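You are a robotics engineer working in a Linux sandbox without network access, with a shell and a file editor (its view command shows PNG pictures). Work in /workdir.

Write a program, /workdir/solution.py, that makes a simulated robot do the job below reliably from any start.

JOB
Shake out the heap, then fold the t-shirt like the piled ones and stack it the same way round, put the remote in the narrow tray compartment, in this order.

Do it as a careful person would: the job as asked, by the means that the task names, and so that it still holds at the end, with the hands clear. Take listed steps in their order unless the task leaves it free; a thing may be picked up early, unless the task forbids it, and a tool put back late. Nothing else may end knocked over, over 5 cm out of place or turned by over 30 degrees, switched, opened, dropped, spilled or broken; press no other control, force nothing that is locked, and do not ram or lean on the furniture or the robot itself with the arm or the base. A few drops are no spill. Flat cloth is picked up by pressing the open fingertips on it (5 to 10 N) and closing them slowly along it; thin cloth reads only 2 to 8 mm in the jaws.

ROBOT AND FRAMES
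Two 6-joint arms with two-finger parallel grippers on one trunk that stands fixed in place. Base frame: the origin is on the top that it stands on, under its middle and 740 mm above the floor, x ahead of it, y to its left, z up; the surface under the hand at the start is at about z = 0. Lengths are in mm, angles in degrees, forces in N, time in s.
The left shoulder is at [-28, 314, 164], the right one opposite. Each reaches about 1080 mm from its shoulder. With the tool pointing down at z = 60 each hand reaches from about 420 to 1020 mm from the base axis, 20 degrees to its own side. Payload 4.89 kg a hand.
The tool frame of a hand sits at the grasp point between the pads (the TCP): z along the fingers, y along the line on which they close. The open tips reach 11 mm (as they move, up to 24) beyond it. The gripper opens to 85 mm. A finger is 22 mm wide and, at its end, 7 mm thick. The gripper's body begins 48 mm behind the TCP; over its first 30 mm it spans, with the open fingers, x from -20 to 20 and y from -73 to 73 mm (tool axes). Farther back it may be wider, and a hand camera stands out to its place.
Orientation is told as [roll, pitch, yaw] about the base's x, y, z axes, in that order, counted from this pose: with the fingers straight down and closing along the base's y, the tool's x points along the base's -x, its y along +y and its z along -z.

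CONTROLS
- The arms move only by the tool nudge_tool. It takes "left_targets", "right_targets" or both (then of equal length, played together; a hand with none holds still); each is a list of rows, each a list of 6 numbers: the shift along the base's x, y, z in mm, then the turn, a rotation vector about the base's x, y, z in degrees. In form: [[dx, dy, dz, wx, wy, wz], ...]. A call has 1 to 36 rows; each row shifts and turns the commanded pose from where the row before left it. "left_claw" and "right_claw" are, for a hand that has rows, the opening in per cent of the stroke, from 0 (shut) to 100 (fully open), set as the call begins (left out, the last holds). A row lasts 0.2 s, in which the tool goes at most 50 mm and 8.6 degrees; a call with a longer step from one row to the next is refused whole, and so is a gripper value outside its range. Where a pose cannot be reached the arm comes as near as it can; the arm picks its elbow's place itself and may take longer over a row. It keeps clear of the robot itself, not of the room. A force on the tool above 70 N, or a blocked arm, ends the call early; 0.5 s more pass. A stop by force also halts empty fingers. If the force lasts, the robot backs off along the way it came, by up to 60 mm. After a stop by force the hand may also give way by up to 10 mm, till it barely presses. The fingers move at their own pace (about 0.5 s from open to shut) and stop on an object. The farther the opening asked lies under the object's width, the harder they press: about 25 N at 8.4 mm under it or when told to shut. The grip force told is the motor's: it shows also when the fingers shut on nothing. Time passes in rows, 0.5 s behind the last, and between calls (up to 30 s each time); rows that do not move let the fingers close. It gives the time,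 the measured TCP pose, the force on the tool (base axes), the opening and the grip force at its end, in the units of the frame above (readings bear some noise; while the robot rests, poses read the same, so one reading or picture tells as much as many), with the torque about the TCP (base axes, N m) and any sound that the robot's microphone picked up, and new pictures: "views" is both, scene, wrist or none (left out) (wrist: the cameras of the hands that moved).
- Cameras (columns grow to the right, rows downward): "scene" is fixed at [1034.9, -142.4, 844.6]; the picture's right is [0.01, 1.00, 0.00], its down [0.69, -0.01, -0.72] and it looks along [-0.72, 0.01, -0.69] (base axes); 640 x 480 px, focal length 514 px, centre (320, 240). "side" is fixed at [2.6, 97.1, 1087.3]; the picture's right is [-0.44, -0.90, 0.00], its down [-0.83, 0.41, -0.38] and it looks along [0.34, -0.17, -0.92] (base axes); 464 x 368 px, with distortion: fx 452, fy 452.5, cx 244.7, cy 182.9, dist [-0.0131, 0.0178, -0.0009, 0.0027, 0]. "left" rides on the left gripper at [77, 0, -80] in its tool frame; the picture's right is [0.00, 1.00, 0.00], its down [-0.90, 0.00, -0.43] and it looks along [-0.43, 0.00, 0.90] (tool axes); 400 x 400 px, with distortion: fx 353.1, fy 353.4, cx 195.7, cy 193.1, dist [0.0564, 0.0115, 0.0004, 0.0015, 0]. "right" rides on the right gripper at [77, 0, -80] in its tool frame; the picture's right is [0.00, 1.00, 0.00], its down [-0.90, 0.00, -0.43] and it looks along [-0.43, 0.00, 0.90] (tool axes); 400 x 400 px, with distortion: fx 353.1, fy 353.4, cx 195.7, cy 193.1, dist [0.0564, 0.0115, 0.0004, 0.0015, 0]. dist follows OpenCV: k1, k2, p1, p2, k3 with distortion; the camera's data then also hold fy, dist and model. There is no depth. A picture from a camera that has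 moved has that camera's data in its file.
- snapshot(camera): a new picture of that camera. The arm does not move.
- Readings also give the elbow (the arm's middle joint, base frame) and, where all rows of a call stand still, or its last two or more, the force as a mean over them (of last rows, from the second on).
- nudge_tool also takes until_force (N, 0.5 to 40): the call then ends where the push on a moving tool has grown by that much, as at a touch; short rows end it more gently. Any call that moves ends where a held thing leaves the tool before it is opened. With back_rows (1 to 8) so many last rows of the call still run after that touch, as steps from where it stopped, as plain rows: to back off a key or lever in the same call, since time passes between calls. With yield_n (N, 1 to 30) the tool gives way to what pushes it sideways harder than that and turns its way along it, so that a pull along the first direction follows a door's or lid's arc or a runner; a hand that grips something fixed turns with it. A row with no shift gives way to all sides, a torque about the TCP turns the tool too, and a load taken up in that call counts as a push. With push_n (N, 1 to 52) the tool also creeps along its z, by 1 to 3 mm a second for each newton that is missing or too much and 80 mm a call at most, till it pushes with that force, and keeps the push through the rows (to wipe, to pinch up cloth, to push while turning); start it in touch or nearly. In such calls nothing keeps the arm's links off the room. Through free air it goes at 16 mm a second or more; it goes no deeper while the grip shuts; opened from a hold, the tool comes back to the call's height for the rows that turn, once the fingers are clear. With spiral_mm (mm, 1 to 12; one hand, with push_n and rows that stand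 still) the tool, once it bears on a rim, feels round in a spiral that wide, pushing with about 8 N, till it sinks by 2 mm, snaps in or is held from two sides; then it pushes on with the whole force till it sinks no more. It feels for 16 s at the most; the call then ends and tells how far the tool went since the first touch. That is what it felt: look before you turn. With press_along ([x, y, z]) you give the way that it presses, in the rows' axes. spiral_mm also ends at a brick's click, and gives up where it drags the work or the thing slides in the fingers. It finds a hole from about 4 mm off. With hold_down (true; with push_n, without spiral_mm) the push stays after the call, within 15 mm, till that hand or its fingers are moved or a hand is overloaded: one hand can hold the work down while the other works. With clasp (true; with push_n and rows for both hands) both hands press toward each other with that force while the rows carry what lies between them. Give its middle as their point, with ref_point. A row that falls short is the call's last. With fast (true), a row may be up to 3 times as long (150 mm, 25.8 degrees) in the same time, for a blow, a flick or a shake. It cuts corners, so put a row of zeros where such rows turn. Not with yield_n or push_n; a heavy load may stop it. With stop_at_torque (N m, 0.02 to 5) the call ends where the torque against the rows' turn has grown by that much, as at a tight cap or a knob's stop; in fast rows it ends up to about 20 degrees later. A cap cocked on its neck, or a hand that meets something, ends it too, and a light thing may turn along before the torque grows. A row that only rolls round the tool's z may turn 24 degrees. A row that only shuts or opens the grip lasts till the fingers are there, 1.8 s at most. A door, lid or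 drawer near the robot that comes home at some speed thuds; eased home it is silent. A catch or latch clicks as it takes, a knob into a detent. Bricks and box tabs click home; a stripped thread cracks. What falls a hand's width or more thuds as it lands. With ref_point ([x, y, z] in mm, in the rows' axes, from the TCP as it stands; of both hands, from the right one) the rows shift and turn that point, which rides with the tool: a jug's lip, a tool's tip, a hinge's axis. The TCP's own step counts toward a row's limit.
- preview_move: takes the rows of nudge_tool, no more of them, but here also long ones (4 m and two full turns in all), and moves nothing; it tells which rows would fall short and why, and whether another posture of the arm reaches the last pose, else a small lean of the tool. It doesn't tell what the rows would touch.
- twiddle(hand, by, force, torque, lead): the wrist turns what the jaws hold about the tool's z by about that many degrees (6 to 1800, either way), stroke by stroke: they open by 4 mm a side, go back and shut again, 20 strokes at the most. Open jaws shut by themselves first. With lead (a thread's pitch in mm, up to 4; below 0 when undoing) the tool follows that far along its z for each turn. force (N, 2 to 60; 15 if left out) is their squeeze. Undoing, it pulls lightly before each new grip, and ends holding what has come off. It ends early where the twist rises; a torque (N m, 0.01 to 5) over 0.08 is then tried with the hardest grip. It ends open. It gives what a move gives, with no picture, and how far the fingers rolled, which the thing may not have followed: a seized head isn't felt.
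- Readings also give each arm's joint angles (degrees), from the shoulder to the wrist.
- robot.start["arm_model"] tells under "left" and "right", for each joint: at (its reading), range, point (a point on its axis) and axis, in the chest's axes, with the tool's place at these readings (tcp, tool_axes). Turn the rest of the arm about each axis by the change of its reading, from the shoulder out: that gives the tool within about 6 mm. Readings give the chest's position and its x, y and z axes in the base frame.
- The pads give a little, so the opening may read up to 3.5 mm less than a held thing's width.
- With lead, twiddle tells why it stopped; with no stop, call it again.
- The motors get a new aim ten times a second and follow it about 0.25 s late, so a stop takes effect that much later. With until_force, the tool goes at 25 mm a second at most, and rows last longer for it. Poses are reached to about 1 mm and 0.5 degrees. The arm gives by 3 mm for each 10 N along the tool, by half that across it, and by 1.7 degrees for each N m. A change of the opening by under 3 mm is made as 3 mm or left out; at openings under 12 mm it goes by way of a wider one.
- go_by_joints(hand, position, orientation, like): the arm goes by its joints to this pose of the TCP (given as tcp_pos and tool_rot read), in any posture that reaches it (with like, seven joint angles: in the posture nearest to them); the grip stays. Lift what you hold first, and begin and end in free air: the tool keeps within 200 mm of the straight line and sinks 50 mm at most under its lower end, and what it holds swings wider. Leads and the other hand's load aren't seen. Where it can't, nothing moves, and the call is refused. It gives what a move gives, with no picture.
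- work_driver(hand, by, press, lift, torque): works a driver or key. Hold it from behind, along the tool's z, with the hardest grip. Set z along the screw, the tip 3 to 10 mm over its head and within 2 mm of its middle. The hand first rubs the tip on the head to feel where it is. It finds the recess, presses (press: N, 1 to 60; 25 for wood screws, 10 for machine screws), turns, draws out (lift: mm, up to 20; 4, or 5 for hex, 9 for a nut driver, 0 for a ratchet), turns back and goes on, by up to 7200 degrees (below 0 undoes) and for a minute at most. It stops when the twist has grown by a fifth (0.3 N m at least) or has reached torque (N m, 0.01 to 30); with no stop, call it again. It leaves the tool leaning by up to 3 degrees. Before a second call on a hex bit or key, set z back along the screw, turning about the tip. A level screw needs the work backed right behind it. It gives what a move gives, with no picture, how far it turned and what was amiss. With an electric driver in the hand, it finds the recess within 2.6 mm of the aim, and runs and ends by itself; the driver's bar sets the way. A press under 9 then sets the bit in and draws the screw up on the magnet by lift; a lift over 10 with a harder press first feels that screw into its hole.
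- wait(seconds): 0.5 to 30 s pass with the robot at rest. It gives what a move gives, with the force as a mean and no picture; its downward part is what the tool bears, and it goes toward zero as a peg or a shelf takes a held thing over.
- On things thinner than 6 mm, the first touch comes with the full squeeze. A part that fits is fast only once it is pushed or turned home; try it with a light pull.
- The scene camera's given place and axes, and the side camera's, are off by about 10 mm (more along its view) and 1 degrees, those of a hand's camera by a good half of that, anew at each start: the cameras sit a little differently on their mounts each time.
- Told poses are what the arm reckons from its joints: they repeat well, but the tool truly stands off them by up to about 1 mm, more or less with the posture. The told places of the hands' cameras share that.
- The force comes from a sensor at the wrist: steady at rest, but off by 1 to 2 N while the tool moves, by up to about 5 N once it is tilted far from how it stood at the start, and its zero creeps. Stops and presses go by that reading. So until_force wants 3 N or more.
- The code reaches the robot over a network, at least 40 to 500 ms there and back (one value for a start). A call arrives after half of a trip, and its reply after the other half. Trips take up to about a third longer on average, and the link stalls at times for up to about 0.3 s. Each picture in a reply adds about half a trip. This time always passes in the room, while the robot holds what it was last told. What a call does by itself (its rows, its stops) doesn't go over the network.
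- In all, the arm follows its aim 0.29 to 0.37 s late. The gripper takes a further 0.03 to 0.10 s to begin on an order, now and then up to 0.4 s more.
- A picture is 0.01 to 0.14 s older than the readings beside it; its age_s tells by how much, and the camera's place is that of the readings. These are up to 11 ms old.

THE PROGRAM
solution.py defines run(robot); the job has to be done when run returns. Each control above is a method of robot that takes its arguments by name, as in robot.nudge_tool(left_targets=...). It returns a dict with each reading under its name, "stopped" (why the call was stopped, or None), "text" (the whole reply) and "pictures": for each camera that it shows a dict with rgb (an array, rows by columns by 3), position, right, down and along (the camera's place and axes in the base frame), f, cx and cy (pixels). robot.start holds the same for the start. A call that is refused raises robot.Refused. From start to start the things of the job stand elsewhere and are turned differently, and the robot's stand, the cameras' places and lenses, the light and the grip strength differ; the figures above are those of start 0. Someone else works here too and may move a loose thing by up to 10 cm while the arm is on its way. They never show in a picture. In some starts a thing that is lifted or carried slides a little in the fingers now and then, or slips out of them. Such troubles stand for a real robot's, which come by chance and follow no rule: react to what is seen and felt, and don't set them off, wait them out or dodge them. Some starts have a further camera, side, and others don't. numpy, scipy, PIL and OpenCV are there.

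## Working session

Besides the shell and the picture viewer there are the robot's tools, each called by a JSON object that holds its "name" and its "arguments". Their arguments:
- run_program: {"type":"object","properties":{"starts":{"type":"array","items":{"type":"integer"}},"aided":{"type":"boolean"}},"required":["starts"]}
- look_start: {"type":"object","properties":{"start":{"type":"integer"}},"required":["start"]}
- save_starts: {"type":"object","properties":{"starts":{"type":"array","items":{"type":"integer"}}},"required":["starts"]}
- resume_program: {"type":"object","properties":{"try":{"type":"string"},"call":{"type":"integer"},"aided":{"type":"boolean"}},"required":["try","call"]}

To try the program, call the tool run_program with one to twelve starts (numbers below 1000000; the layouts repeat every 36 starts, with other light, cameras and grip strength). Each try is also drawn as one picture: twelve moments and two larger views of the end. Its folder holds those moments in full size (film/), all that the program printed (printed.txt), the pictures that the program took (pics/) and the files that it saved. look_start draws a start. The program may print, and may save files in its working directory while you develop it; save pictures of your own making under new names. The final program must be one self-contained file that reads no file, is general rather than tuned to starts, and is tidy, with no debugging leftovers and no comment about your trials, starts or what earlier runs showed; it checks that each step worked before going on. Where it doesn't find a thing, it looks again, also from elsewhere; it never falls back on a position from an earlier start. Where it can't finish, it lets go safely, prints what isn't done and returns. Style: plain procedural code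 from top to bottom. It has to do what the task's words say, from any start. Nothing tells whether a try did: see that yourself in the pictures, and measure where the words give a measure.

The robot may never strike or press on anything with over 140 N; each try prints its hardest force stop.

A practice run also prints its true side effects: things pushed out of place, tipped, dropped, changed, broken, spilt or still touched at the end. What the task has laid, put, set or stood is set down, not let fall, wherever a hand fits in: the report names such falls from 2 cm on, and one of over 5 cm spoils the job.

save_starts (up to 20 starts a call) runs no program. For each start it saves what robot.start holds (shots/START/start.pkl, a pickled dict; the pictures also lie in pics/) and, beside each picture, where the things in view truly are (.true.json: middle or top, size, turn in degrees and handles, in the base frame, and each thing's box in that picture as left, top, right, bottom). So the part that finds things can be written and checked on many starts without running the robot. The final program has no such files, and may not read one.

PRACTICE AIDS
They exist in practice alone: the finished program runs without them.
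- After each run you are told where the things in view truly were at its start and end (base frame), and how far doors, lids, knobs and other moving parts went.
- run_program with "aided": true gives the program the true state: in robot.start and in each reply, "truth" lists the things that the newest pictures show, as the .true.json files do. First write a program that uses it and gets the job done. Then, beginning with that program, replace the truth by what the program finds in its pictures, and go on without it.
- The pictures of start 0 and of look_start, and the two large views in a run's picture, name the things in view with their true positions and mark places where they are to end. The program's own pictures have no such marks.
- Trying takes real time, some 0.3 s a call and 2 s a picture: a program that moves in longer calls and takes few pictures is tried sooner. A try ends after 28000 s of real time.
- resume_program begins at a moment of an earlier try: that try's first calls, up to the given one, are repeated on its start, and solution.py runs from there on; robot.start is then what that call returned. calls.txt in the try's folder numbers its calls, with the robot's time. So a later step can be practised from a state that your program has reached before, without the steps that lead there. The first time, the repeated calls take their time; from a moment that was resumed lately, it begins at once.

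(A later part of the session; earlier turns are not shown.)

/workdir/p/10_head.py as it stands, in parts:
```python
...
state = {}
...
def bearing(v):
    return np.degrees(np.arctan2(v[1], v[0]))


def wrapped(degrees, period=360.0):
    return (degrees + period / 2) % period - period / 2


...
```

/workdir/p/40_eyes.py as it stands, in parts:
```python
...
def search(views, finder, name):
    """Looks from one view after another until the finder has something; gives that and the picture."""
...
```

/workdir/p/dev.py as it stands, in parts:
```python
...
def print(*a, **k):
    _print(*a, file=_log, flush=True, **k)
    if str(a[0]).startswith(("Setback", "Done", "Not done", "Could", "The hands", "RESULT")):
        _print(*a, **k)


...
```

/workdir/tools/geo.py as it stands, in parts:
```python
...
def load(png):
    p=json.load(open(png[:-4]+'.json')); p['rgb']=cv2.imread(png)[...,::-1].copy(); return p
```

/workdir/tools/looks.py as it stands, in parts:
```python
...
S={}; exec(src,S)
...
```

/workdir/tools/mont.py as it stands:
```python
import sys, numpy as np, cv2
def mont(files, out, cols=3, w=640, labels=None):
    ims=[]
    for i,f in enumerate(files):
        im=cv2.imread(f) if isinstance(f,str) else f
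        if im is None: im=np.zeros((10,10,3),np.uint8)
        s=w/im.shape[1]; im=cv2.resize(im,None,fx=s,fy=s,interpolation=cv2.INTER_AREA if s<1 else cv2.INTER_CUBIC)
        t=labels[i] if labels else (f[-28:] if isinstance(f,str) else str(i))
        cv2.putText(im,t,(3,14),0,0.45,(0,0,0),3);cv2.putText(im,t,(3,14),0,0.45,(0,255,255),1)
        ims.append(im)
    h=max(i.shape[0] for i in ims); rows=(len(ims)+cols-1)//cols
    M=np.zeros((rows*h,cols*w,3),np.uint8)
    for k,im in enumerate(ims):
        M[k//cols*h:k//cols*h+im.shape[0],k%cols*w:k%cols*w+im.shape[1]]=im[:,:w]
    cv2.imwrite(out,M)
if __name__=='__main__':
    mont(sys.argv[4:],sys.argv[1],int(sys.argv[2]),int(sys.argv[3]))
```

View /workdir/viz/a.png

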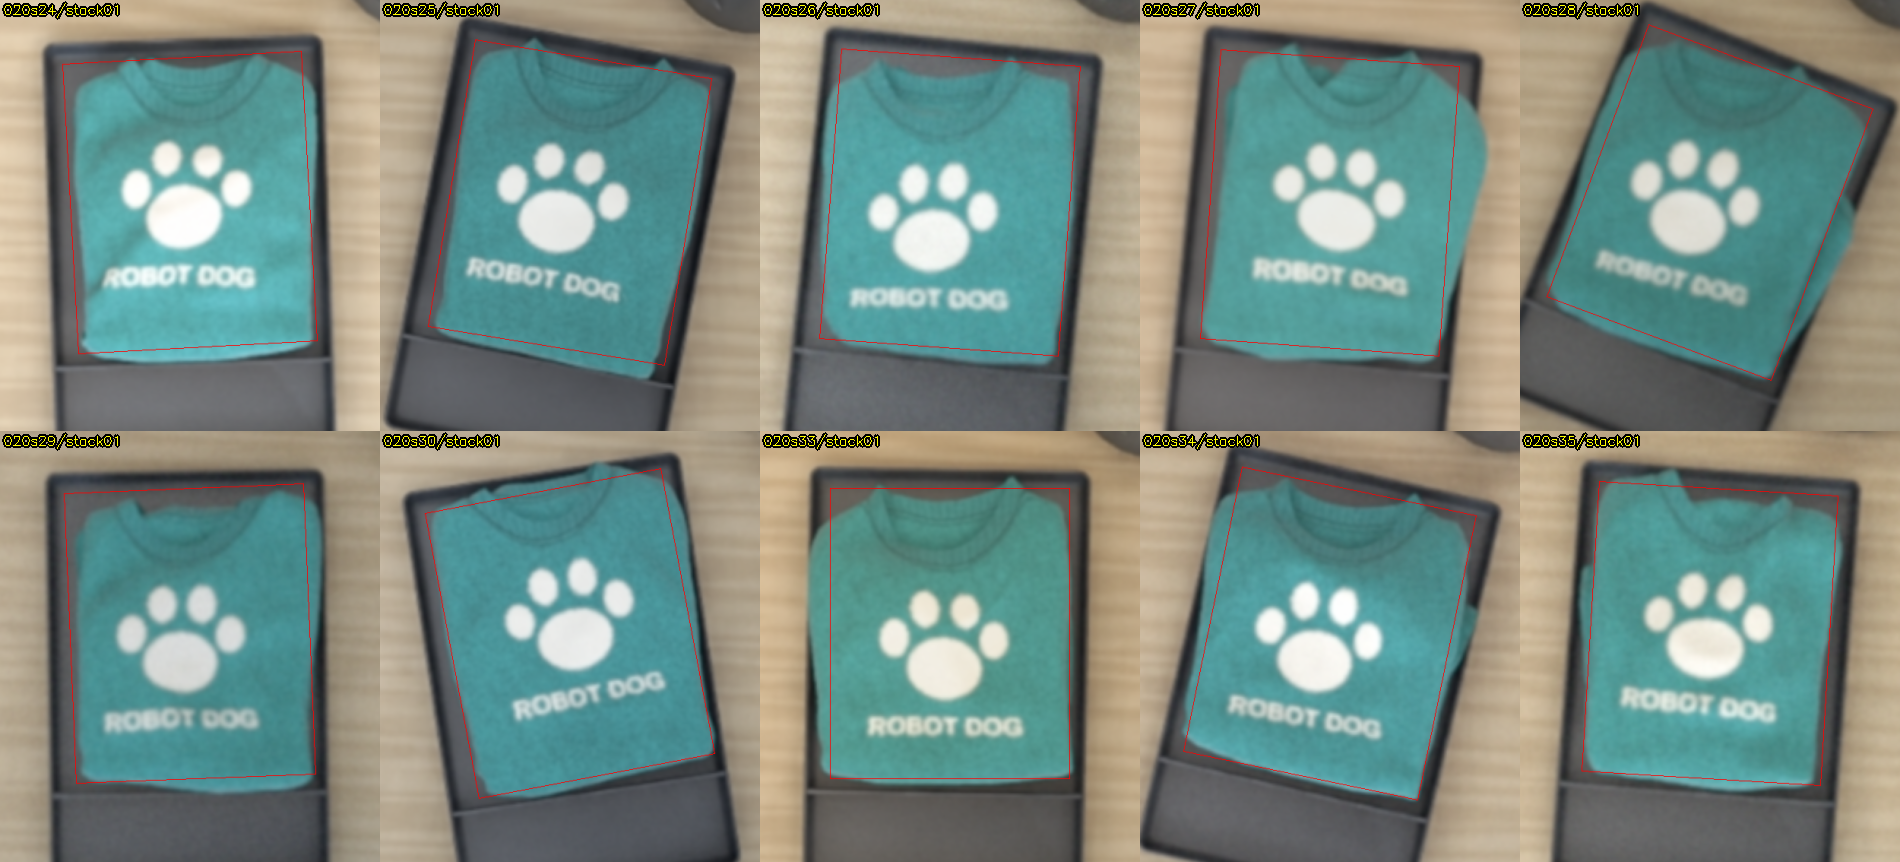

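View /workdir/viz/b.png

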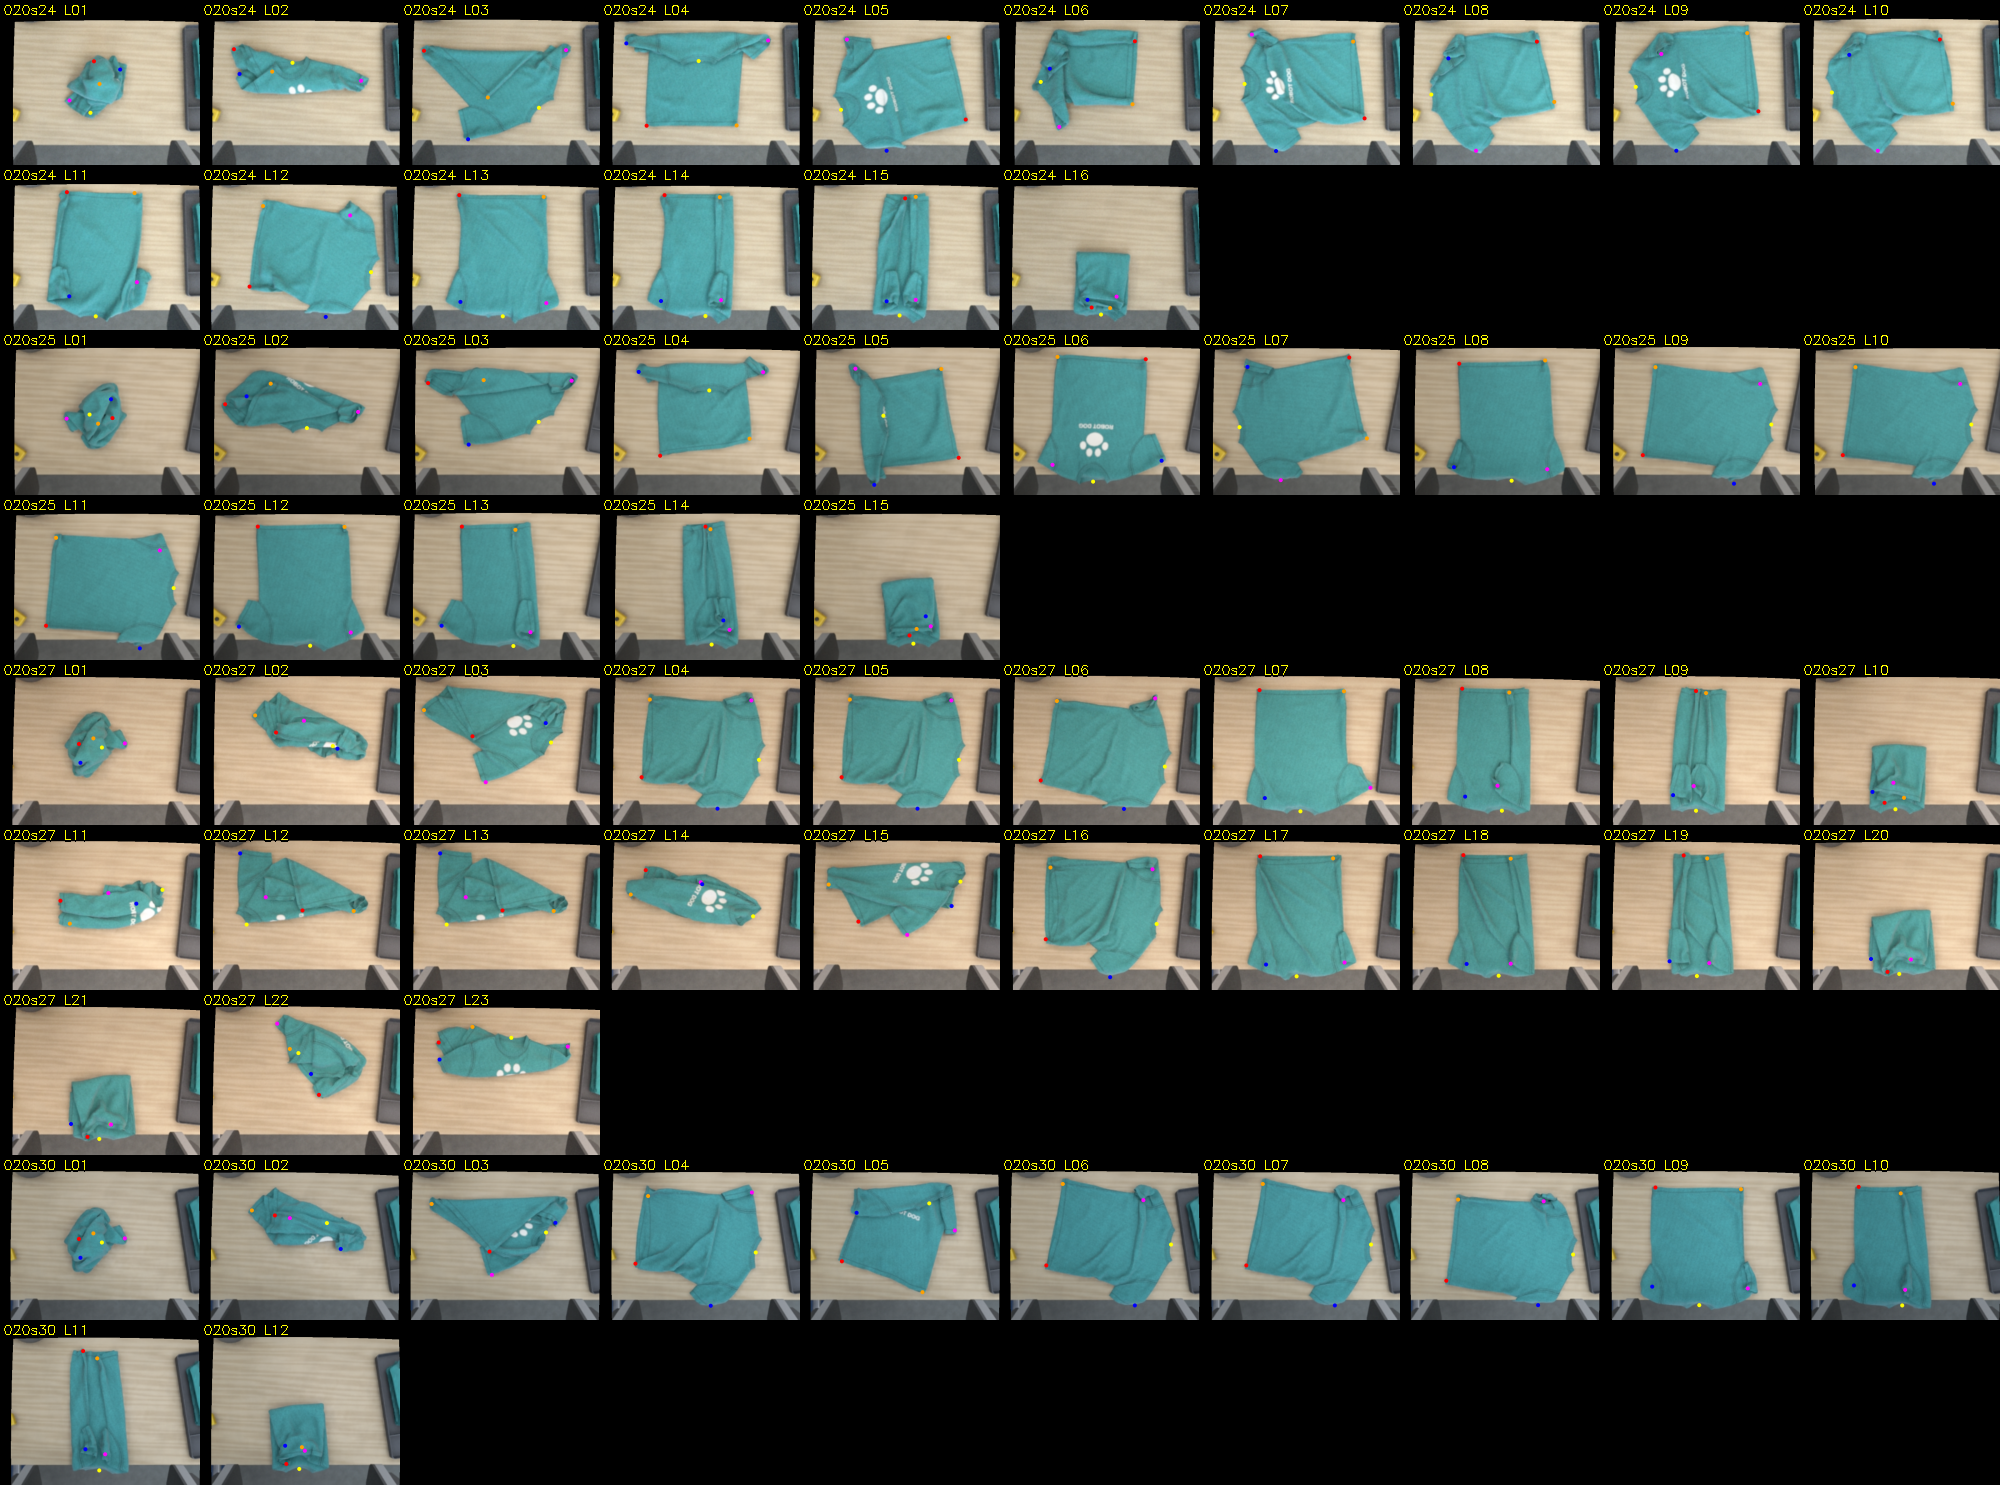

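View /workdir/viz/c.png

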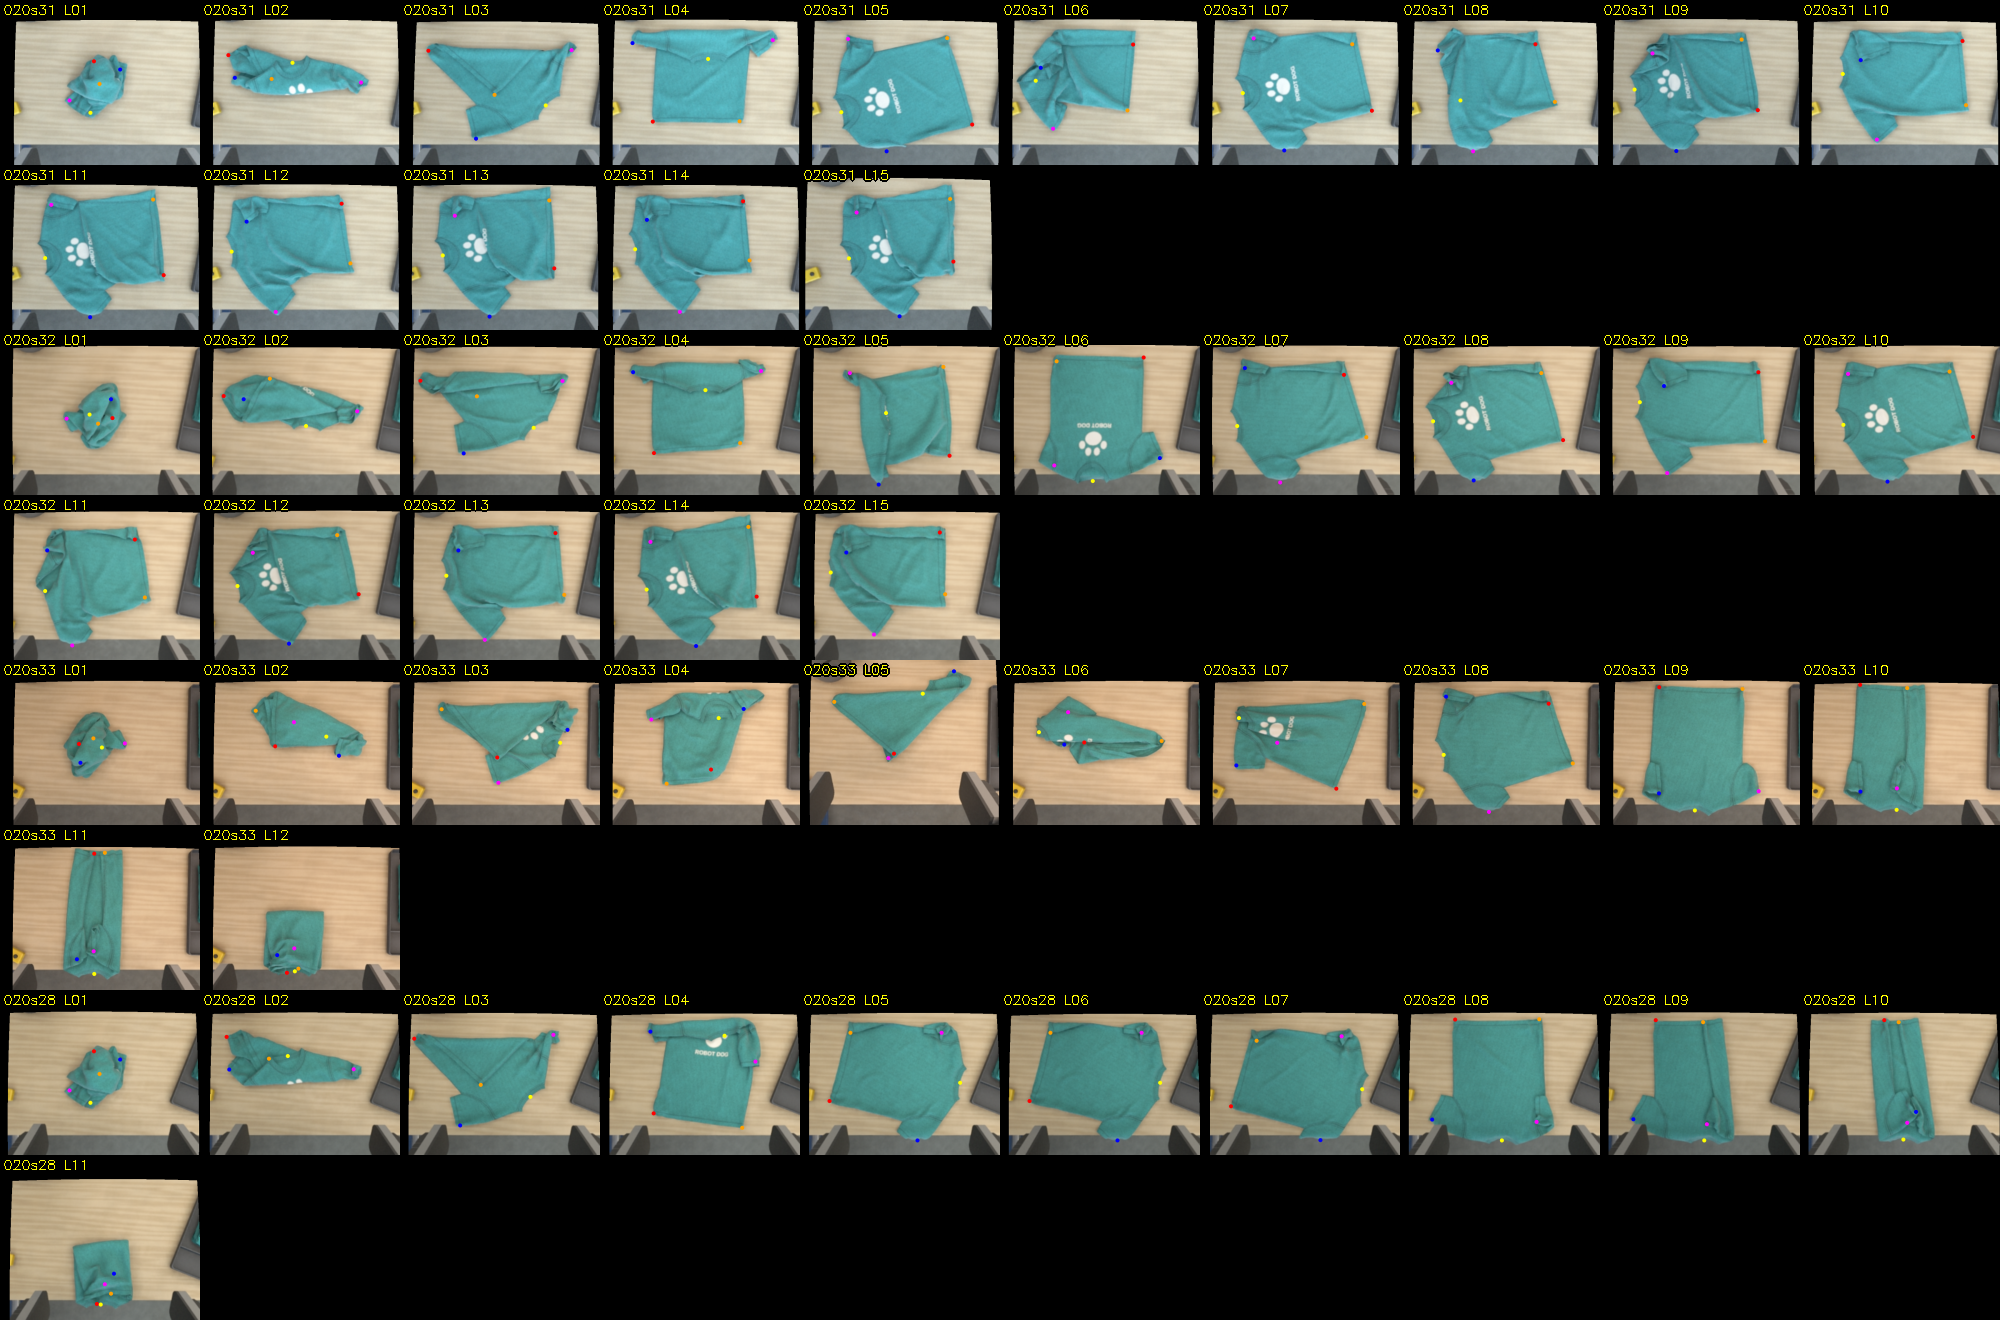

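```bash
cd /workdir && for s in 24 31 32; do echo == $s; grep -E "area|hem \(" runs/020_start$s/log.txt | paste - - | sed 's/array//; s/  */ /g' | cut -c1-150 | cat -n; done; for s in 25 27 28 30 35; do echo == $s; grep -B2 -A2 "^Setback" runs/020_start$s/log.txt | cut -c1-200; done
```

```text
== 24
     1	 area 28472 print 0	 hem (([ 352., -112., -124.]), 0.58) HOLD None
     2	 area 47096 print 0	 hem (([ 368., -236., -180.]), 0.77) HOLD ('ends', [333, 39], [233, -401])
     3	 area 96964 print 0	 hem (([ 484., -136., -156.]), 0.8) HOLD ('corners', [224, 46], [521, -292])
     4	 area 109800 print 0	 hem (([ 484., -212., -180.]), 1.0) HOLD ('hem and sleeve', [476, -66], [194, 46])
     5	 area 131584 print 4704	 hem (([332., 16., -78.]), 1.0) HOLD ('hem and sleeve', [469, 37], [526, -198])
     6	 area 83608 print 0	 hem (([268., -64., -94.]), 0.72) HOLD ('corners', [405, -78], [489, -318])
     7	 area 126636 print 4244	 hem (([316., 20., -84.]), 1.0) HOLD ('hem and sleeve', [460, 27], [526, -210])
     8	 area 119004 print 0	 hem (([284., -28., -74.]), 0.84) HOLD ('corners', [419, -8], [526, -244])
     9	 area 129736 print 4712	 hem (([296., 4., -84.]), 1.0) HOLD ('hem and sleeve', [441, 7], [526, -224])
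    10	 area 125192 print 0	 hem (([288., -20., -78.]), 0.9) HOLD ('hem', [427, -11], [178, -57])
    11	 area 124060 print 0	 hem (([ 156., -176., -4.]), 0.88) HOLD ('sleeve and hem', [444, -20], [168, -48])
    12	 area 130592 print 0	 hem (([ 328., -332., 82.]), 0.99) HOLD ('hem', [192, -295], [472, -337])
    13	 area 129416 print 0	 area 104104 print 0
    14	 area 69712 print 0	 area 37752 print 0
== 31
     1	 area 29020 print 0	 hem (([ 352., -112., -124.]), 0.58) HOLD None
     2	 area 50020 print 528	 hem (([ 372., -256., 176.]), 0.76) HOLD ('ends', [337, 39], [249, -410])
     3	 area 96148 print 0	 hem (([ 472., -108., -152.]), 0.81) HOLD ('corners', [221, 65], [517, -266])
     4	 area 108816 print 0	 hem (([ 472., -188., -180.]), 1.0) HOLD ('hem and sleeve', [465, -46], [185, 69])
     5	 area 137752 print 5180	 hem (([328., 24., -74.]), 1.0) HOLD ('hem and sleeve', [475, 56], [526, -178])
     6	 area 95912 print 0	 hem (([316., -72., -94.]), 0.75) HOLD ('corners', [423, -94], [489, -338])
     7	 area 136944 print 5076	 hem (([296., 28., -76.]), 0.94) HOLD ('hem and sleeve', [430, 53], [526, -175])
     8	 area 113552 print 0	 hem (([276., -32., -70.]), 0.82) HOLD ('corners', [411, 0], [526, -227])
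     9	 area 122880 print 4232	 hem (([ 452., -364., 120.]), 0.9) HOLD ('sleeve and hem', [432, 5], [524, -307])
    10	 area 123164 print 0	 hem (([ 312., -368., 86.]), 0.79) HOLD ('corners', [428, 40], [525, -258])
    11	 area 132280 print 4676	 hem (([300., 20., -84.]), 1.0) HOLD ('hem and sleeve', [444, 27], [526, -208])
    12	 area 120228 print 0	 hem (([296., -20., -78.]), 0.75) HOLD ('corners', [416, -10], [526, -252])
    13	 area 126620 print 4140	 hem (([288., -4., -84.]), 1.0) HOLD ('hem and sleeve', [433, -7], [526, -230])
    14	 area 116456 print 0	 hem (([276., -24., -86.]), 0.75) HOLD ('corners', [416, -17], [526, -235])
    15	 area 122612 print 3592	
== 32
     1	 area 27340 print 0	 hem (([ 260., -184., 40.]), 0.58) HOLD None
     2	 area 55504 print 0	 hem (([ 376., -272., 176.]), 0.76) HOLD ('ends', [328, 20], [284, -433])
     3	 area 85660 print 0	 hem (([ 432., -148., -156.]), 0.8) HOLD ('corners', [222, 36], [465, -312])
     4	 area 98100 print 0	 hem (([ 464., -184., -176.]), 1.0) HOLD ('hem and sleeve', [436, -48], [192, 27])
     5	 area 93216 print 32	 hem (([332., -16., -86.]), 0.95) HOLD ('hem', [475, -22], [195, -45])
     6	 area 137056 print 5404	 hem (([ 144., -188., 0.]), 1.0) HOLD ('hem and sleeve', [164, -46], [486, 20])
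     7	 area 130840 print 0	 hem (([280., 0., -70.]), 0.86) HOLD ('corners', [415, 30], [526, -202])
     8	 area 125704 print 5176	 hem (([ 444., -376., 116.]), 0.9) HOLD ('sleeve and hem', [429, 19], [524, -320])
     9	 area 124888 print 0	 hem (([ 388., -368., 106.]), 0.8) HOLD ('corners', [431, 28], [525, -284])
    10	 area 133640 print 5292	 hem (([288., 24., -72.]), 0.89) HOLD ('hem and sleeve', [425, 42], [527, -169])
    11	 area 108016 print 0	 hem (([308., -32., -82.]), 0.79) HOLD ('corners', [412, -22], [526, -235])
    12	 area 113804 print 4428	 hem (([ 448., -344., 128.]), 0.89) HOLD ('sleeve and hem', [406, 6], [525, -260])
    13	 area 115852 print 0	 hem (([ 316., -360., 86.]), 0.79) HOLD ('corners', [414, 27], [525, -221])
    14	 area 124656 print 4264	 hem (([284., 0., -84.]), 0.98) HOLD ('hem and sleeve', [431, -1], [526, -226])
    15	 area 110920 print 0	
== 25
      area 137788 print 0
      hem (array([ 328., -360.,   82.]), 1.0) HOLD ('hem', [187, -327], [479, -363])
Setback in folding and stacking the shirt: the arms have no room for a move
  let go         c=140 t=356 w=2185 | l [450, 469, 280, -20, 0, 0] F=[0, 0, 0] o=29.6 g=0 | r [451, -165, 459, 0, 25, 0] F=[0, -1, 0] o=85.3 g=0 | 
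      follow < travel < pinch < shake_and_lay < shake_out < do_shirt < run
== 27
      area 125972 print 0
      hem (array([ 324., -368.,   84.]), 0.96) HOLD ('hem', [188, -342], [459, -365])
Setback in folding and stacking the shirt: the arms have no room for a move
  let go         c=72 t=158 w=812 | l [450, 469, 280, -20, 0, 0] F=[0, -1, 0] o=30.4 g=0 | r [451, -165, 458, 0, 25, 0] F=[1, 1, 0] o=85.0 g=0 | 
      follow < travel < pinch < shake_and_lay < shake_out < do_shirt < run
--
      area 68872 print 0
      hem (array([ 372., -224., -176.]), 0.84) HOLD ('ends', [337, 34], [164, -372])
Setback in folding and stacking the shirt: a move fell short: out of reach
  let go         c=175 t=417 w=2763 | l [344, 60, 134, -23, 0, 0] F=[0, 0, 0] o=36.3 g=0 | r [182, -354, 152, -173, 40, 0] F=[1, 1, 0] o=36.3 g=0 | 
      follow < travel < pinch < shake_and_lay < shake_out < do_shirt < run
--
      own [[559, -223, 28], [516, -145, 31], [517, -143, 5], [515, -279, 9]] neck [566, -183, -14] open 0.31 top 50.0
      area 42152 print 0
Setback in folding and stacking the shirt: the folded shirt has not the size of those on the pile
  let go         c=258 t=618 w=3785 | l [451, 470, 280, -20, 0, 0] F=[1, -1, 0] o=85.0 g=0 | r [451, -165, 458, 0, 25, 0] F=[0, 0, 0] o=85.0 g=0 | 
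      folded_frame < stack < do_shirt < run
--
      own [[238, -389, 2], [185, -274, 2], [252, 50, 20], [296, -386, 11]] neck [222, -142, 4] open 0.39 top 38.0
      area 54352 print 568
Setback in folding and stacking the shirt: the shirt would not lie flat
  let go         c=282 t=673 w=4054 | l [450, 470, 280, -20, 0, 0] F=[1, 0, 0] o=85.0 g=0 | r [452, -165, 457, 0, 25, 0] F=[0, 1, 0] o=84.6 g=0 | 
      shake_out < do_shirt < run
== 28
      area 133964 print 0
      hem (array([ 300., -384.,   78.]), 0.96) HOLD ('hem', [181, -344], [432, -406])
Setback in folding and stacking the shirt: a move fell short: out of reach
  let go         c=92 t=230 w=1408 | l [179, -351, 68, 76, 12, 34] F=[-1, 1, 0] o=36.4 g=0 | r [431, -412, 65, 76, 10, 37] F=[0, 0, 0] o=36.0 g=0 | 
      follow < travel < pinch < shake_and_lay < shake_out < do_shirt < run
== 30
      area 131240 print 0
      hem (array([ 288., -340.,   78.]), 1.0) HOLD ('hem', [153, -297], [439, -353])
Setback in folding and stacking the shirt: the arms have no room for a move
  let go         c=104 t=295 w=1858 | l [449, 470, 280, -20, 0, 0] F=[0, 0, 0] o=30.0 g=0 | r [451, -166, 458, 0, 25, 0] F=[0, 0, -1] o=85.2 g=0 | 
      follow < travel < pinch < shake_and_lay < shake_out < do_shirt < run
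== 35
      area 134356 print 0
      hem (array([ 316., -340.,   82.]), 0.99) HOLD ('hem', [183, -307], [450, -351])
Setback in folding and stacking the shirt: the arms have no room for a move
  let go         c=75 t=179 w=904 | l [450, 470, 280, -20, 0, 0] F=[0, 0, 0] o=30.4 g=0 | r [452, -165, 458, 0, 25, 0] F=[1, 2, 0] o=85.1 g=0 | 
      follow < travel < pinch < shake_and_lay < shake_out < do_shirt < run
```

```bash
cd /workdir && cat > tools/hist.py <<'E'
# transitions: for every look, state summary by truth, and the hold that followed
import sys,glob,pickle,re,numpy as np; sys.path.insert(0,'/workdir/tools')
from looks import S
def shirt_of(d):
    S['state'].update(d['state']); S['take_picture']=lambda *a:d['picture']
    return S['look_at_shirt']()
def looks(r):
    f=r+'/log.txt'
    try: txt=open(f).read()
    except: txt=open(r+'/printed.txt').read()
    parts=re.split(r'  LOOK (\d+) ',txt)[1:]
    for k,body in zip(parts[::2],parts[1::2]):
        m=re.search(r"HOLD (None|\('([a-z ]+)', (\[.*?\]), (\[.*?\]))",body)
        yield int(k),(m and (m.group(2) or 'tip')),(m and m.group(2) and (np.array(eval(m.group(3)),float),np.array(eval(m.group(4)),float))),body
if __name__=='__main__':
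  for r in sys.argv[1:]:
    for k,kind,sp,body in looks(r):
        if not kind: continue
        d=pickle.load(open(r+'/look%02d.pkl'%k,'rb')); sh=shirt_of(d); t=d['truth'][0]
        S['state']['last hold']=None
        fr,lk=S['find_hem'](sh); c=np.array(t['own_corners'])[:,:2]
        m=sh['cells'].mean(0); a=c[1]-c[0]; b=m-c[0]; face='up' if a[0]*b[1]-a[1]*b[0]<0 else 'dn'
        flip=sp and S['ends_face_down'](sh,*sp)[1]
        if lk>0.87: print(r[5:],k,kind,'flip' if flip else '', 'lk %.2f ang %d'%(lk,fr[2]),'len %d'%S['local'](sh['cells'],fr)[:,0].max(),'hemw %d'%np.linalg.norm(a),'hem err %d'%np.linalg.norm(c[:2].mean(0)-fr[:2]),'print',int(sh['print']),face)
E
python3 tools/hist.py runs/013_start* runs/016_start* runs/020_start* > /tmp/hist.txt 2>&1; tail -3 /tmp/hist.txt; wc -l /tmp/hist.txt; echo; awk '{for(i=1;i<=NF;i++) if($i=="len" && $(i+1)<385) print}' /tmp/hist.txt; echo; grep -E " hem flip" /tmp/hist.txt
```

```text
020_start35 4 hem  lk 0.99 ang 80 len 419 hemw 273 hem err 12 print 0 up
020_start35 5 sleeve and hem  lk 0.99 ang 80 len 419 hemw 273 hem err 12 print 0 up
020_start35 6 hem  lk 1.00 ang 80 len 432 hemw 298 hem err 5 print 0 up
113 /tmp/hist.txt

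013_start0 5 hem flip lk 1.00 ang 176 len 332 hemw 312 hem err 6 print 1156 dn
013_start1 4 hem flip lk 1.00 ang 172 len 360 hemw 294 hem err 6 print 2820 dn
013_start2 4 hem flip lk 1.00 ang -180 len 318 hemw 316 hem err 11 print 644 dn
013_start3 4 hem flip lk 1.00 ang -172 len 322 hemw 308 hem err 2 print 0 dn
013_start4 7 sleeve and hem flip lk 1.00 ang 172 len 357 hemw 311 hem err 9 print 0 up
013_start5 5 hem  lk 0.92 ang -4 len 382 hemw 267 hem err 43 print 0 up
013_start7 3 hem flip lk 1.00 ang -180 len 334 hemw 318 hem err 7 print 4516 dn
013_start8 4 hem flip lk 1.00 ang 168 len 381 hemw 313 hem err 4 print 3548 dn
013_start9 8 hem flip lk 1.00 ang -180 len 336 hemw 303 hem err 1 print 0 dn
016_start12 5 hem and sleeve  lk 1.00 ang -176 len 322 hemw 291 hem err 14 print 0 up
016_start12 6 hem  lk 1.00 ang -76 len 344 hemw 300 hem err 7 print 0 up
016_start13 3 corners flip lk 0.87 ang -132 len 360 hemw 133 hem err 272 print 4776 up
016_start13 4 corners flip lk 0.98 ang -176 len 311 hemw 262 hem err 6 print 0 up
016_start13 9 sleeve and hem flip lk 1.00 ang 168 len 366 hemw 296 hem err 5 print 3024 dn
016_start14 3 hem and sleeve  lk 1.00 ang -176 len 327 hemw 311 hem err 5 print 0 up
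016_start16 3 hem and sleeve  lk 1.00 ang -176 len 320 hemw 307 hem err 6 print 0 up
016_start16 4 hem  lk 1.00 ang -80 len 375 hemw 319 hem err 2 print 0 up
016_start17 3 hem and sleeve  lk 1.00 ang -180 len 320 hemw 310 hem err 12 print 0 up
016_start17 4 hem  lk 0.99 ang -84 len 349 hemw 303 hem err 11 print 0 up
016_start19 4 sleeve and hem flip lk 1.00 ang 168 len 367 hemw 294 hem err 6 print 2820 dn
016_start20 3 hem and sleeve  lk 1.00 ang -176 len 317 hemw 301 hem err 7 print 0 up
016_start21 4 hem and sleeve  lk 0.99 ang -180 len 306 hemw 272 hem err 22 print 0 up
016_start23 5 corners flip lk 1.00 ang 176 len 308 hemw 283 hem err 4 print 0 up
016_start23 10 sleeve and hem flip lk 0.98 ang 172 len 368 hemw 289 hem err 4 print 3320 dn
020_start24 4 hem and sleeve  lk 1.00 ang -180 len 314 hemw 306 hem err 3 print 0 dn
020_start24 6 corners flip lk 0.97 ang 0 len 334 hemw 214 hem err 198 print 0 up
020_start25 4 hem and sleeve  lk 1.00 ang -172 len 312 hemw 309 hem err 8 print 0 dn
020_start25 5 hem  lk 1.00 ang -80 len 315 hemw 307 hem err 3 print 112 dn
020_start26 3 hem and sleeve  lk 0.98 ang -180 len 316 hemw 305 hem err 13 print 0 up
020_start28 4 sleeve and hem flip lk 1.00 ang 172 len 364 hemw 304 hem err 3 print 2824 dn
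020_start29 4 hem and sleeve  lk 1.00 ang -180 len 334 hemw 310 hem err 6 print 0 up
020_start30 5 sleeve and hem flip lk 1.00 ang 160 len 373 hemw 293 hem err 7 print 568 dn
020_start31 4 hem and sleeve  lk 1.00 ang -180 len 314 hemw 295 hem err 5 print 0 dn
020_start31 6 corners flip lk 0.91 ang 0 len 334 hemw 224 hem err 216 print 0 up
020_start32 4 hem and sleeve  lk 1.00 ang -176 len 299 hemw 294 hem err 7 print 0 dn
020_start32 5 hem  lk 0.95 ang -88 len 351 hemw 302 hem err 6 print 32 dn
020_start33 4 corners flip lk 0.91 ang 88 len 330 hemw 158 hem err 155 print 0 up
020_start34 3 hem and sleeve  lk 0.99 ang -176 len 307 hemw 301 hem err 10 print 0 up

013_start0 5 hem flip lk 1.00 ang 176 len 332 hemw 312 hem err 6 print 1156 dn
013_start1 4 hem flip lk 1.00 ang 172 len 360 hemw 294 hem err 6 print 2820 dn
013_start2 4 hem flip lk 1.00 ang -180 len 318 hemw 316 hem err 11 print 644 dn
013_start3 4 hem flip lk 1.00 ang -172 len 322 hemw 308 hem err 2 print 0 dn
013_start4 7 sleeve and hem flip lk 1.00 ang 172 len 357 hemw 311 hem err 9 print 0 up
013_start4 8 hem flip lk 0.94 ang 76 len 423 hemw 237 hem err 23 print 5632 dn
013_start5 4 hem flip lk 0.99 ang 160 len 411 hemw 276 hem err 13 print 4756 dn
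013_start7 3 hem flip lk 1.00 ang -180 len 334 hemw 318 hem err 7 print 4516 dn
013_start8 4 hem flip lk 1.00 ang 168 len 381 hemw 313 hem err 4 print 3548 dn
013_start9 8 hem flip lk 1.00 ang -180 len 336 hemw 303 hem err 1 print 0 dn
016_start13 9 sleeve and hem flip lk 1.00 ang 168 len 366 hemw 296 hem err 5 print 3024 dn
016_start19 4 sleeve and hem flip lk 1.00 ang 168 len 367 hemw 294 hem err 6 print 2820 dn
016_start23 10 sleeve and hem flip lk 0.98 ang 172 len 368 hemw 289 hem err 4 print 3320 dn
020_start28 4 sleeve and hem flip lk 1.00 ang 172 len 364 hemw 304 hem err 3 print 2824 dn
020_start30 5 sleeve and hem flip lk 1.00 ang 160 len 373 hemw 293 hem err 7 print 568 dn
020_start31 9 sleeve and hem flip lk 0.90 ang 120 len 430 hemw 246 hem err 378 print 4232 dn
020_start32 8 sleeve and hem flip lk 0.90 ang 116 len 416 hemw 239 hem err 393 print 5176 dn
020_start32 12 sleeve and hem flip lk 0.89 ang 128 len 412 hemw 213 hem err 359 print 4428 dn
020_start35 3 sleeve and hem flip lk 1.00 ang -180 len 388 hemw 319 hem err 6 print 3720 dn
```

```bash
cd /workdir && cat tools/zoom.py; python3 tools/zoom.py viz/a.png 330 6 4 130 540 -480 130 runs/013_start3/look04.pkl runs/013_start9/look08.pkl runs/020_start{24,25,31,32}/look04.pkl runs/016_start12/look05.pkl runs/016_start{14,16,17,20}/look03.pkl runs/016_start21/look04.pkl runs/020_start{26,34}/look03.pkl runs/020_start29/look04.pkl runs/016_start13/look04.pkl runs/016_start23/look05.pkl runs/013_start4/look07.pkl runs/013_start0/look06.pkl runs/013_start1/look05.pkl runs/013_start2/look05.pkl runs/013_start3/look05.pkl runs/013_start7/look04.pkl runs/013_start8/look05.pkl
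```

```text
import sys, pickle, glob, numpy as np, cv2
sys.path.insert(0,'/workdir/tools')
from looks import *
out,w,cols,z,x0,x1,y0,y1=sys.argv[1],*map(int,sys.argv[2:9])
ims=[];lab=[]
for f in sys.argv[9:]:
    d=pickle.load(open(f,'rb')); im=rect(d,z,x0,x1,y0,y1,0.7)
    for x in range(-100,700,50): cv2.line(im,(0,int((x-x0)/.7)),(12,int((x-x0)/.7)),(0,0,255),2)
    for y in range(-700,500,50): cv2.line(im,(int((y-y0)/.7),im.shape[0]-(24 if y==0 else 12)),(int((y-y0)/.7),im.shape[0]),(0,0,255),2)
    ims.append(im); lab.append(f.split('runs/')[-1].replace('_start','s').replace('/look',' L').replace('.pkl','')+' top %s'%(d['truth'][0]['top_z'] if d['truth'] else '?'))
mont(ims,out,cols,w,lab)
```

View /workdir/viz/a.png

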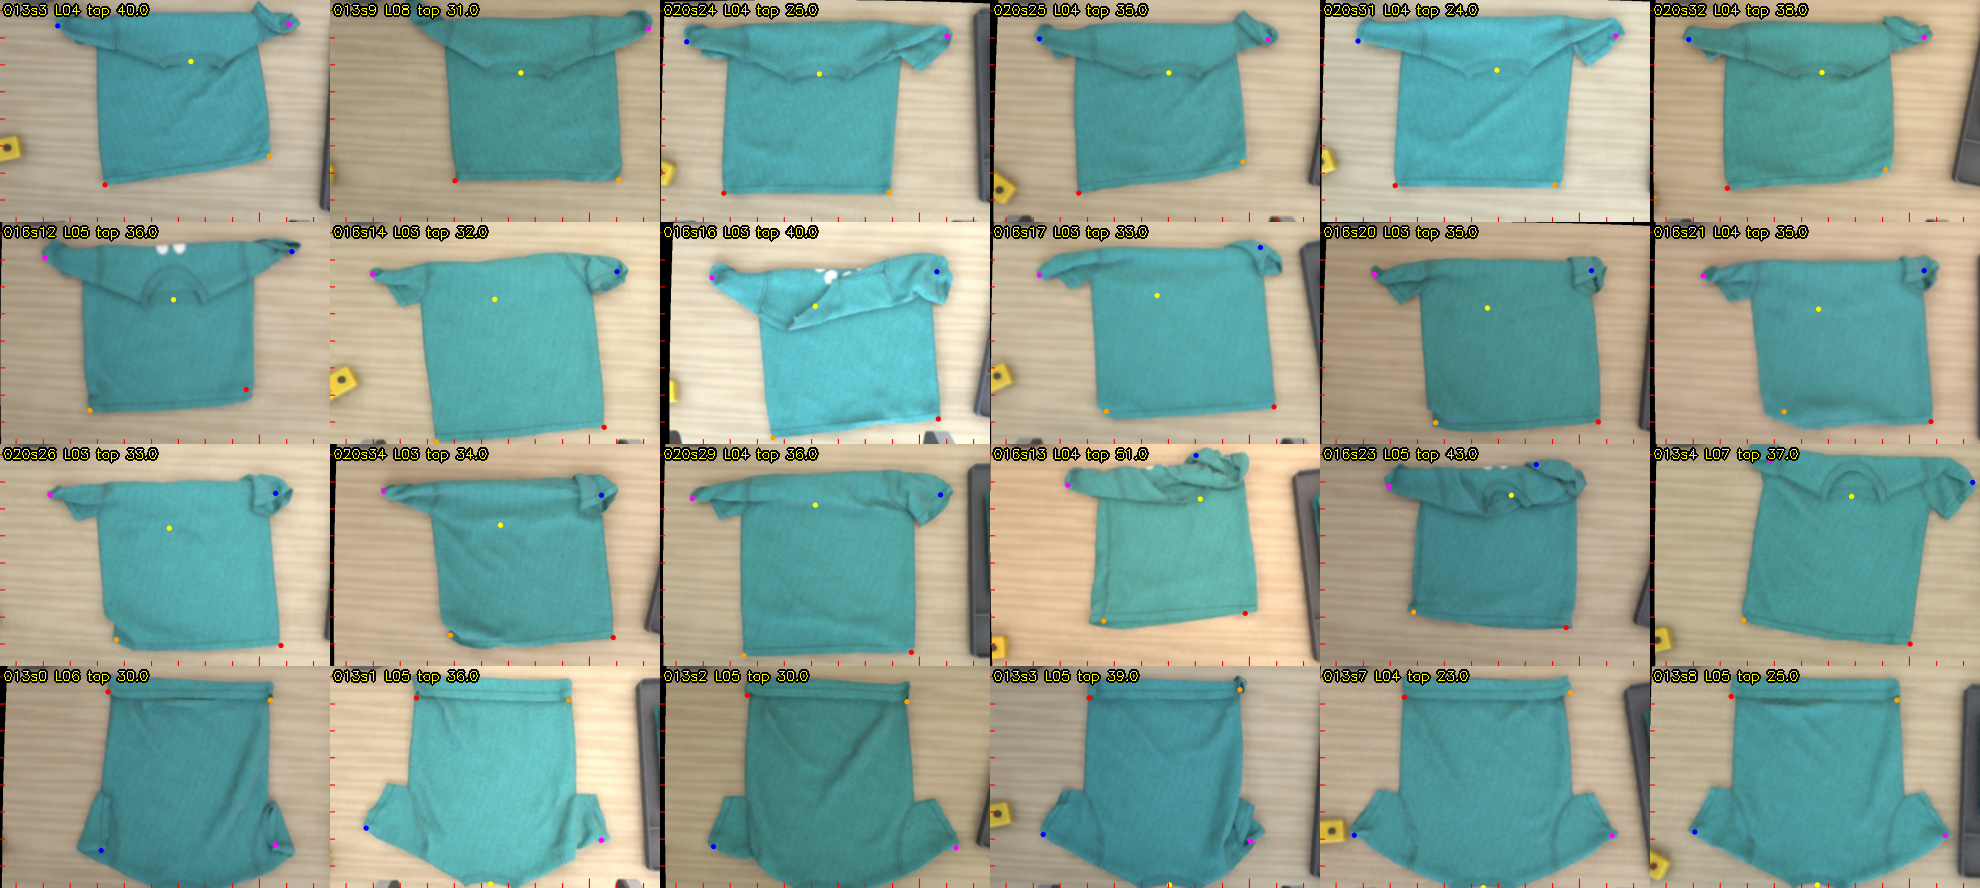

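```bash
cd /workdir && cat > /tmp/t.py <<'E'
import sys; sys.path.insert(0,'/workdir/tools')
from reach import *
import hist
from hist import S
for f in ('020_start24/look05','020_start31/look05','020_start24/look07','020_start25/look06','020_start35/look03','020_start32/look07','020_start28/look05'):
    d=pickle.load(open('runs/%s.pkl'%f,'rb')); sh=hist.shirt_of(d); S['state']['reading']=state['reading']
    fr,lk=S['find_hem'](sh); print(f,d['call'],np.round(fr),round(lk,2))
    for l,r,kind,more in S['open_holds'](sh,fr):
        ang=90+wrapped(bearing(l-r)-90)
        P,cost=S['pinch_poses']({'left':(l,ang,ang-90),'right':(r,ang,ang-90)})
        print('   ',kind,np.round(l),np.round(r),'ang %.0f'%ang,'flip',S['ends_face_down'](sh,l,r)[1],'more %.1f cost %.1f'%(more,cost),'lift %.0f'%S['room_for'](S['lifting'](kind,P)).min() if cost<200 and abs(ang-90)<125 else '')
E
python3 /tmp/t.py
```

```text
020_start24/look05 85 [332.  16. -78.] 1.0
    hem [469.  37.] [199. -20.] ang 12 flip False more 3.5 cost 0.0 lift 59
    hem and sleeve [469.  37.] [ 526. -198.] ang 104 flip True more 1.1 cost 0.0 lift 69
    sleeve and hem [ 526. -198.] [469.  37.] ang -76 flip False more 2.1 cost 10.5 
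    hem [199. -20.] [469.  37.] ang 192 flip True more 2.5 cost 0.0 lift 65
    hem and sleeve [199. -20.] [ 195. -358.] ang 89 flip False more 2.0 cost 8.2 lift 45
    sleeve and hem [ 195. -358.] [199. -20.] ang 269 flip True more 1.0 cost 14.3 
020_start31/look05 85 [328.  24. -74.] 1.0
    hem [475.  56.] [194. -23.] ang 16 flip False more 3.5 cost 0.0 lift 53
    hem and sleeve [475.  56.] [ 526. -178.] ang 102 flip True more 1.1 cost 0.0 lift 67
    sleeve and hem [ 526. -178.] [475.  56.] ang -78 flip False more 2.1 cost 10.5 
    hem [194. -23.] [475.  56.] ang 196 flip True more 2.5 cost 0.6 lift 54
    hem and sleeve [194. -23.] [ 191. -351.] ang 90 flip False more 2.0 cost 8.7 lift 42
    sleeve and hem [ 191. -351.] [194. -23.] ang 270 flip True more 1.0 cost 16.3 
020_start24/look07 114 [316.  20. -84.] 1.0
    hem [460.  27.] [184.  -6.] ang 7 flip False more 3.5 cost 0.0 lift 54
    hem and sleeve [460.  27.] [ 526. -210.] ang 106 flip True more 1.0 cost 0.0 lift 73
    sleeve and hem [ 526. -210.] [460.  27.] ang -74 flip False more 2.0 cost 9.3 
    hem [184.  -6.] [460.  27.] ang 187 flip True more 2.5 cost 0.0 lift 62
    hem and sleeve [184.  -6.] [ 169. -316.] ang 87 flip False more 2.1 cost 11.1 lift 52
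    sleeve and hem [ 169. -316.] [184.  -6.] ang 267 flip True more 1.1 cost 16.2 
020_start25/look06 101 [ 148. -176.   -4.] 1.0
    hem [170. -35.] [ 157. -314.] ang 87 flip False more 3.5 cost 14.5 lift 43
    hem and sleeve [170. -35.] [495.  29.] ang 191 flip True more 1.0 cost 0.3 lift 55
    sleeve and hem [495.  29.] [170. -35.] ang 11 flip False more 2.0 cost 0.0 lift 42
    hem [ 157. -314.] [170. -35.] ang 267 flip True more 2.5 cost 21.6 
    hem and sleeve [ 157. -314.] [ 503. -377.] ang 170 flip False more 2.1 cost 17.6 lift 35
    sleeve and hem [ 503. -377.] [ 157. -314.] ang -10 flip True more 1.1 cost 7.2 lift 47
020_start35/look03 59 [ 520. -172. -180.] 1.0
    hem [ 516. -314.] [510. -18.] ang -89 flip False more 3.5 cost 12.6 
    hem and sleeve [ 516. -314.] [ 213. -398.] ang 15 flip True more 1.0 cost 54.6 lift 45
    sleeve and hem [ 213. -398.] [ 516. -314.] ang 195 flip False more 2.0 cost 21.7 lift 38
    hem [510. -18.] [ 516. -314.] ang 91 flip True more 2.5 cost 0.0 lift 79
    hem and sleeve [510. -18.] [222.  55.] ang -14 flip False more 2.0 cost 0.1 lift 52
    sleeve and hem [222.  55.] [510. -18.] ang 166 flip True more 1.0 cost 0.0 lift 78
020_start32/look07 111 [280.   0. -70.] 0.86
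    hem [415.  30.] [180. -41.] ang 17 flip False more 0.0 cost 0.0 lift 49
    hem and sleeve [415.  30.] [ 527. -194.] ang 117 flip True more 2.1 cost 0.0 lift 78
    sleeve and hem [ 527. -194.] [415.  30.] ang -63 flip False more 1.1 cost 9.0 
    hem [180. -41.] [415.  30.] ang 197 flip True more 3.5 cost 2.3 lift 47
    hem and sleeve [180. -41.] [ 172. -367.] ang 88 flip False more 1.0 cost 14.5 lift 40
    sleeve and hem [ 172. -367.] [180. -41.] ang 268 flip True more 2.0 cost 20.5 
020_start28/look05 91 [ 300. -384.   78.] 0.96
    hem [ 181. -344.] [ 432. -406.] ang 166 flip False more 0.0 cost 11.7 lift 28
    hem and sleeve [ 181. -344.] [184. -27.] ang 270 flip True more 2.1 cost 18.2 
    sleeve and hem [184. -27.] [ 181. -344.] ang 90 flip False more 1.1 cost 10.4 lift 54
    hem [ 432. -406.] [ 181. -344.] ang -14 flip True more 3.5 cost 7.1 lift 19
    hem and sleeve [ 432. -406.] [ 527. -170.] ang 248 flip False more 1.1 cost 11.6 
    sleeve and hem [ 527. -170.] [ 432. -406.] ang 68 flip True more 2.1 cost 0.0 lift 78
```

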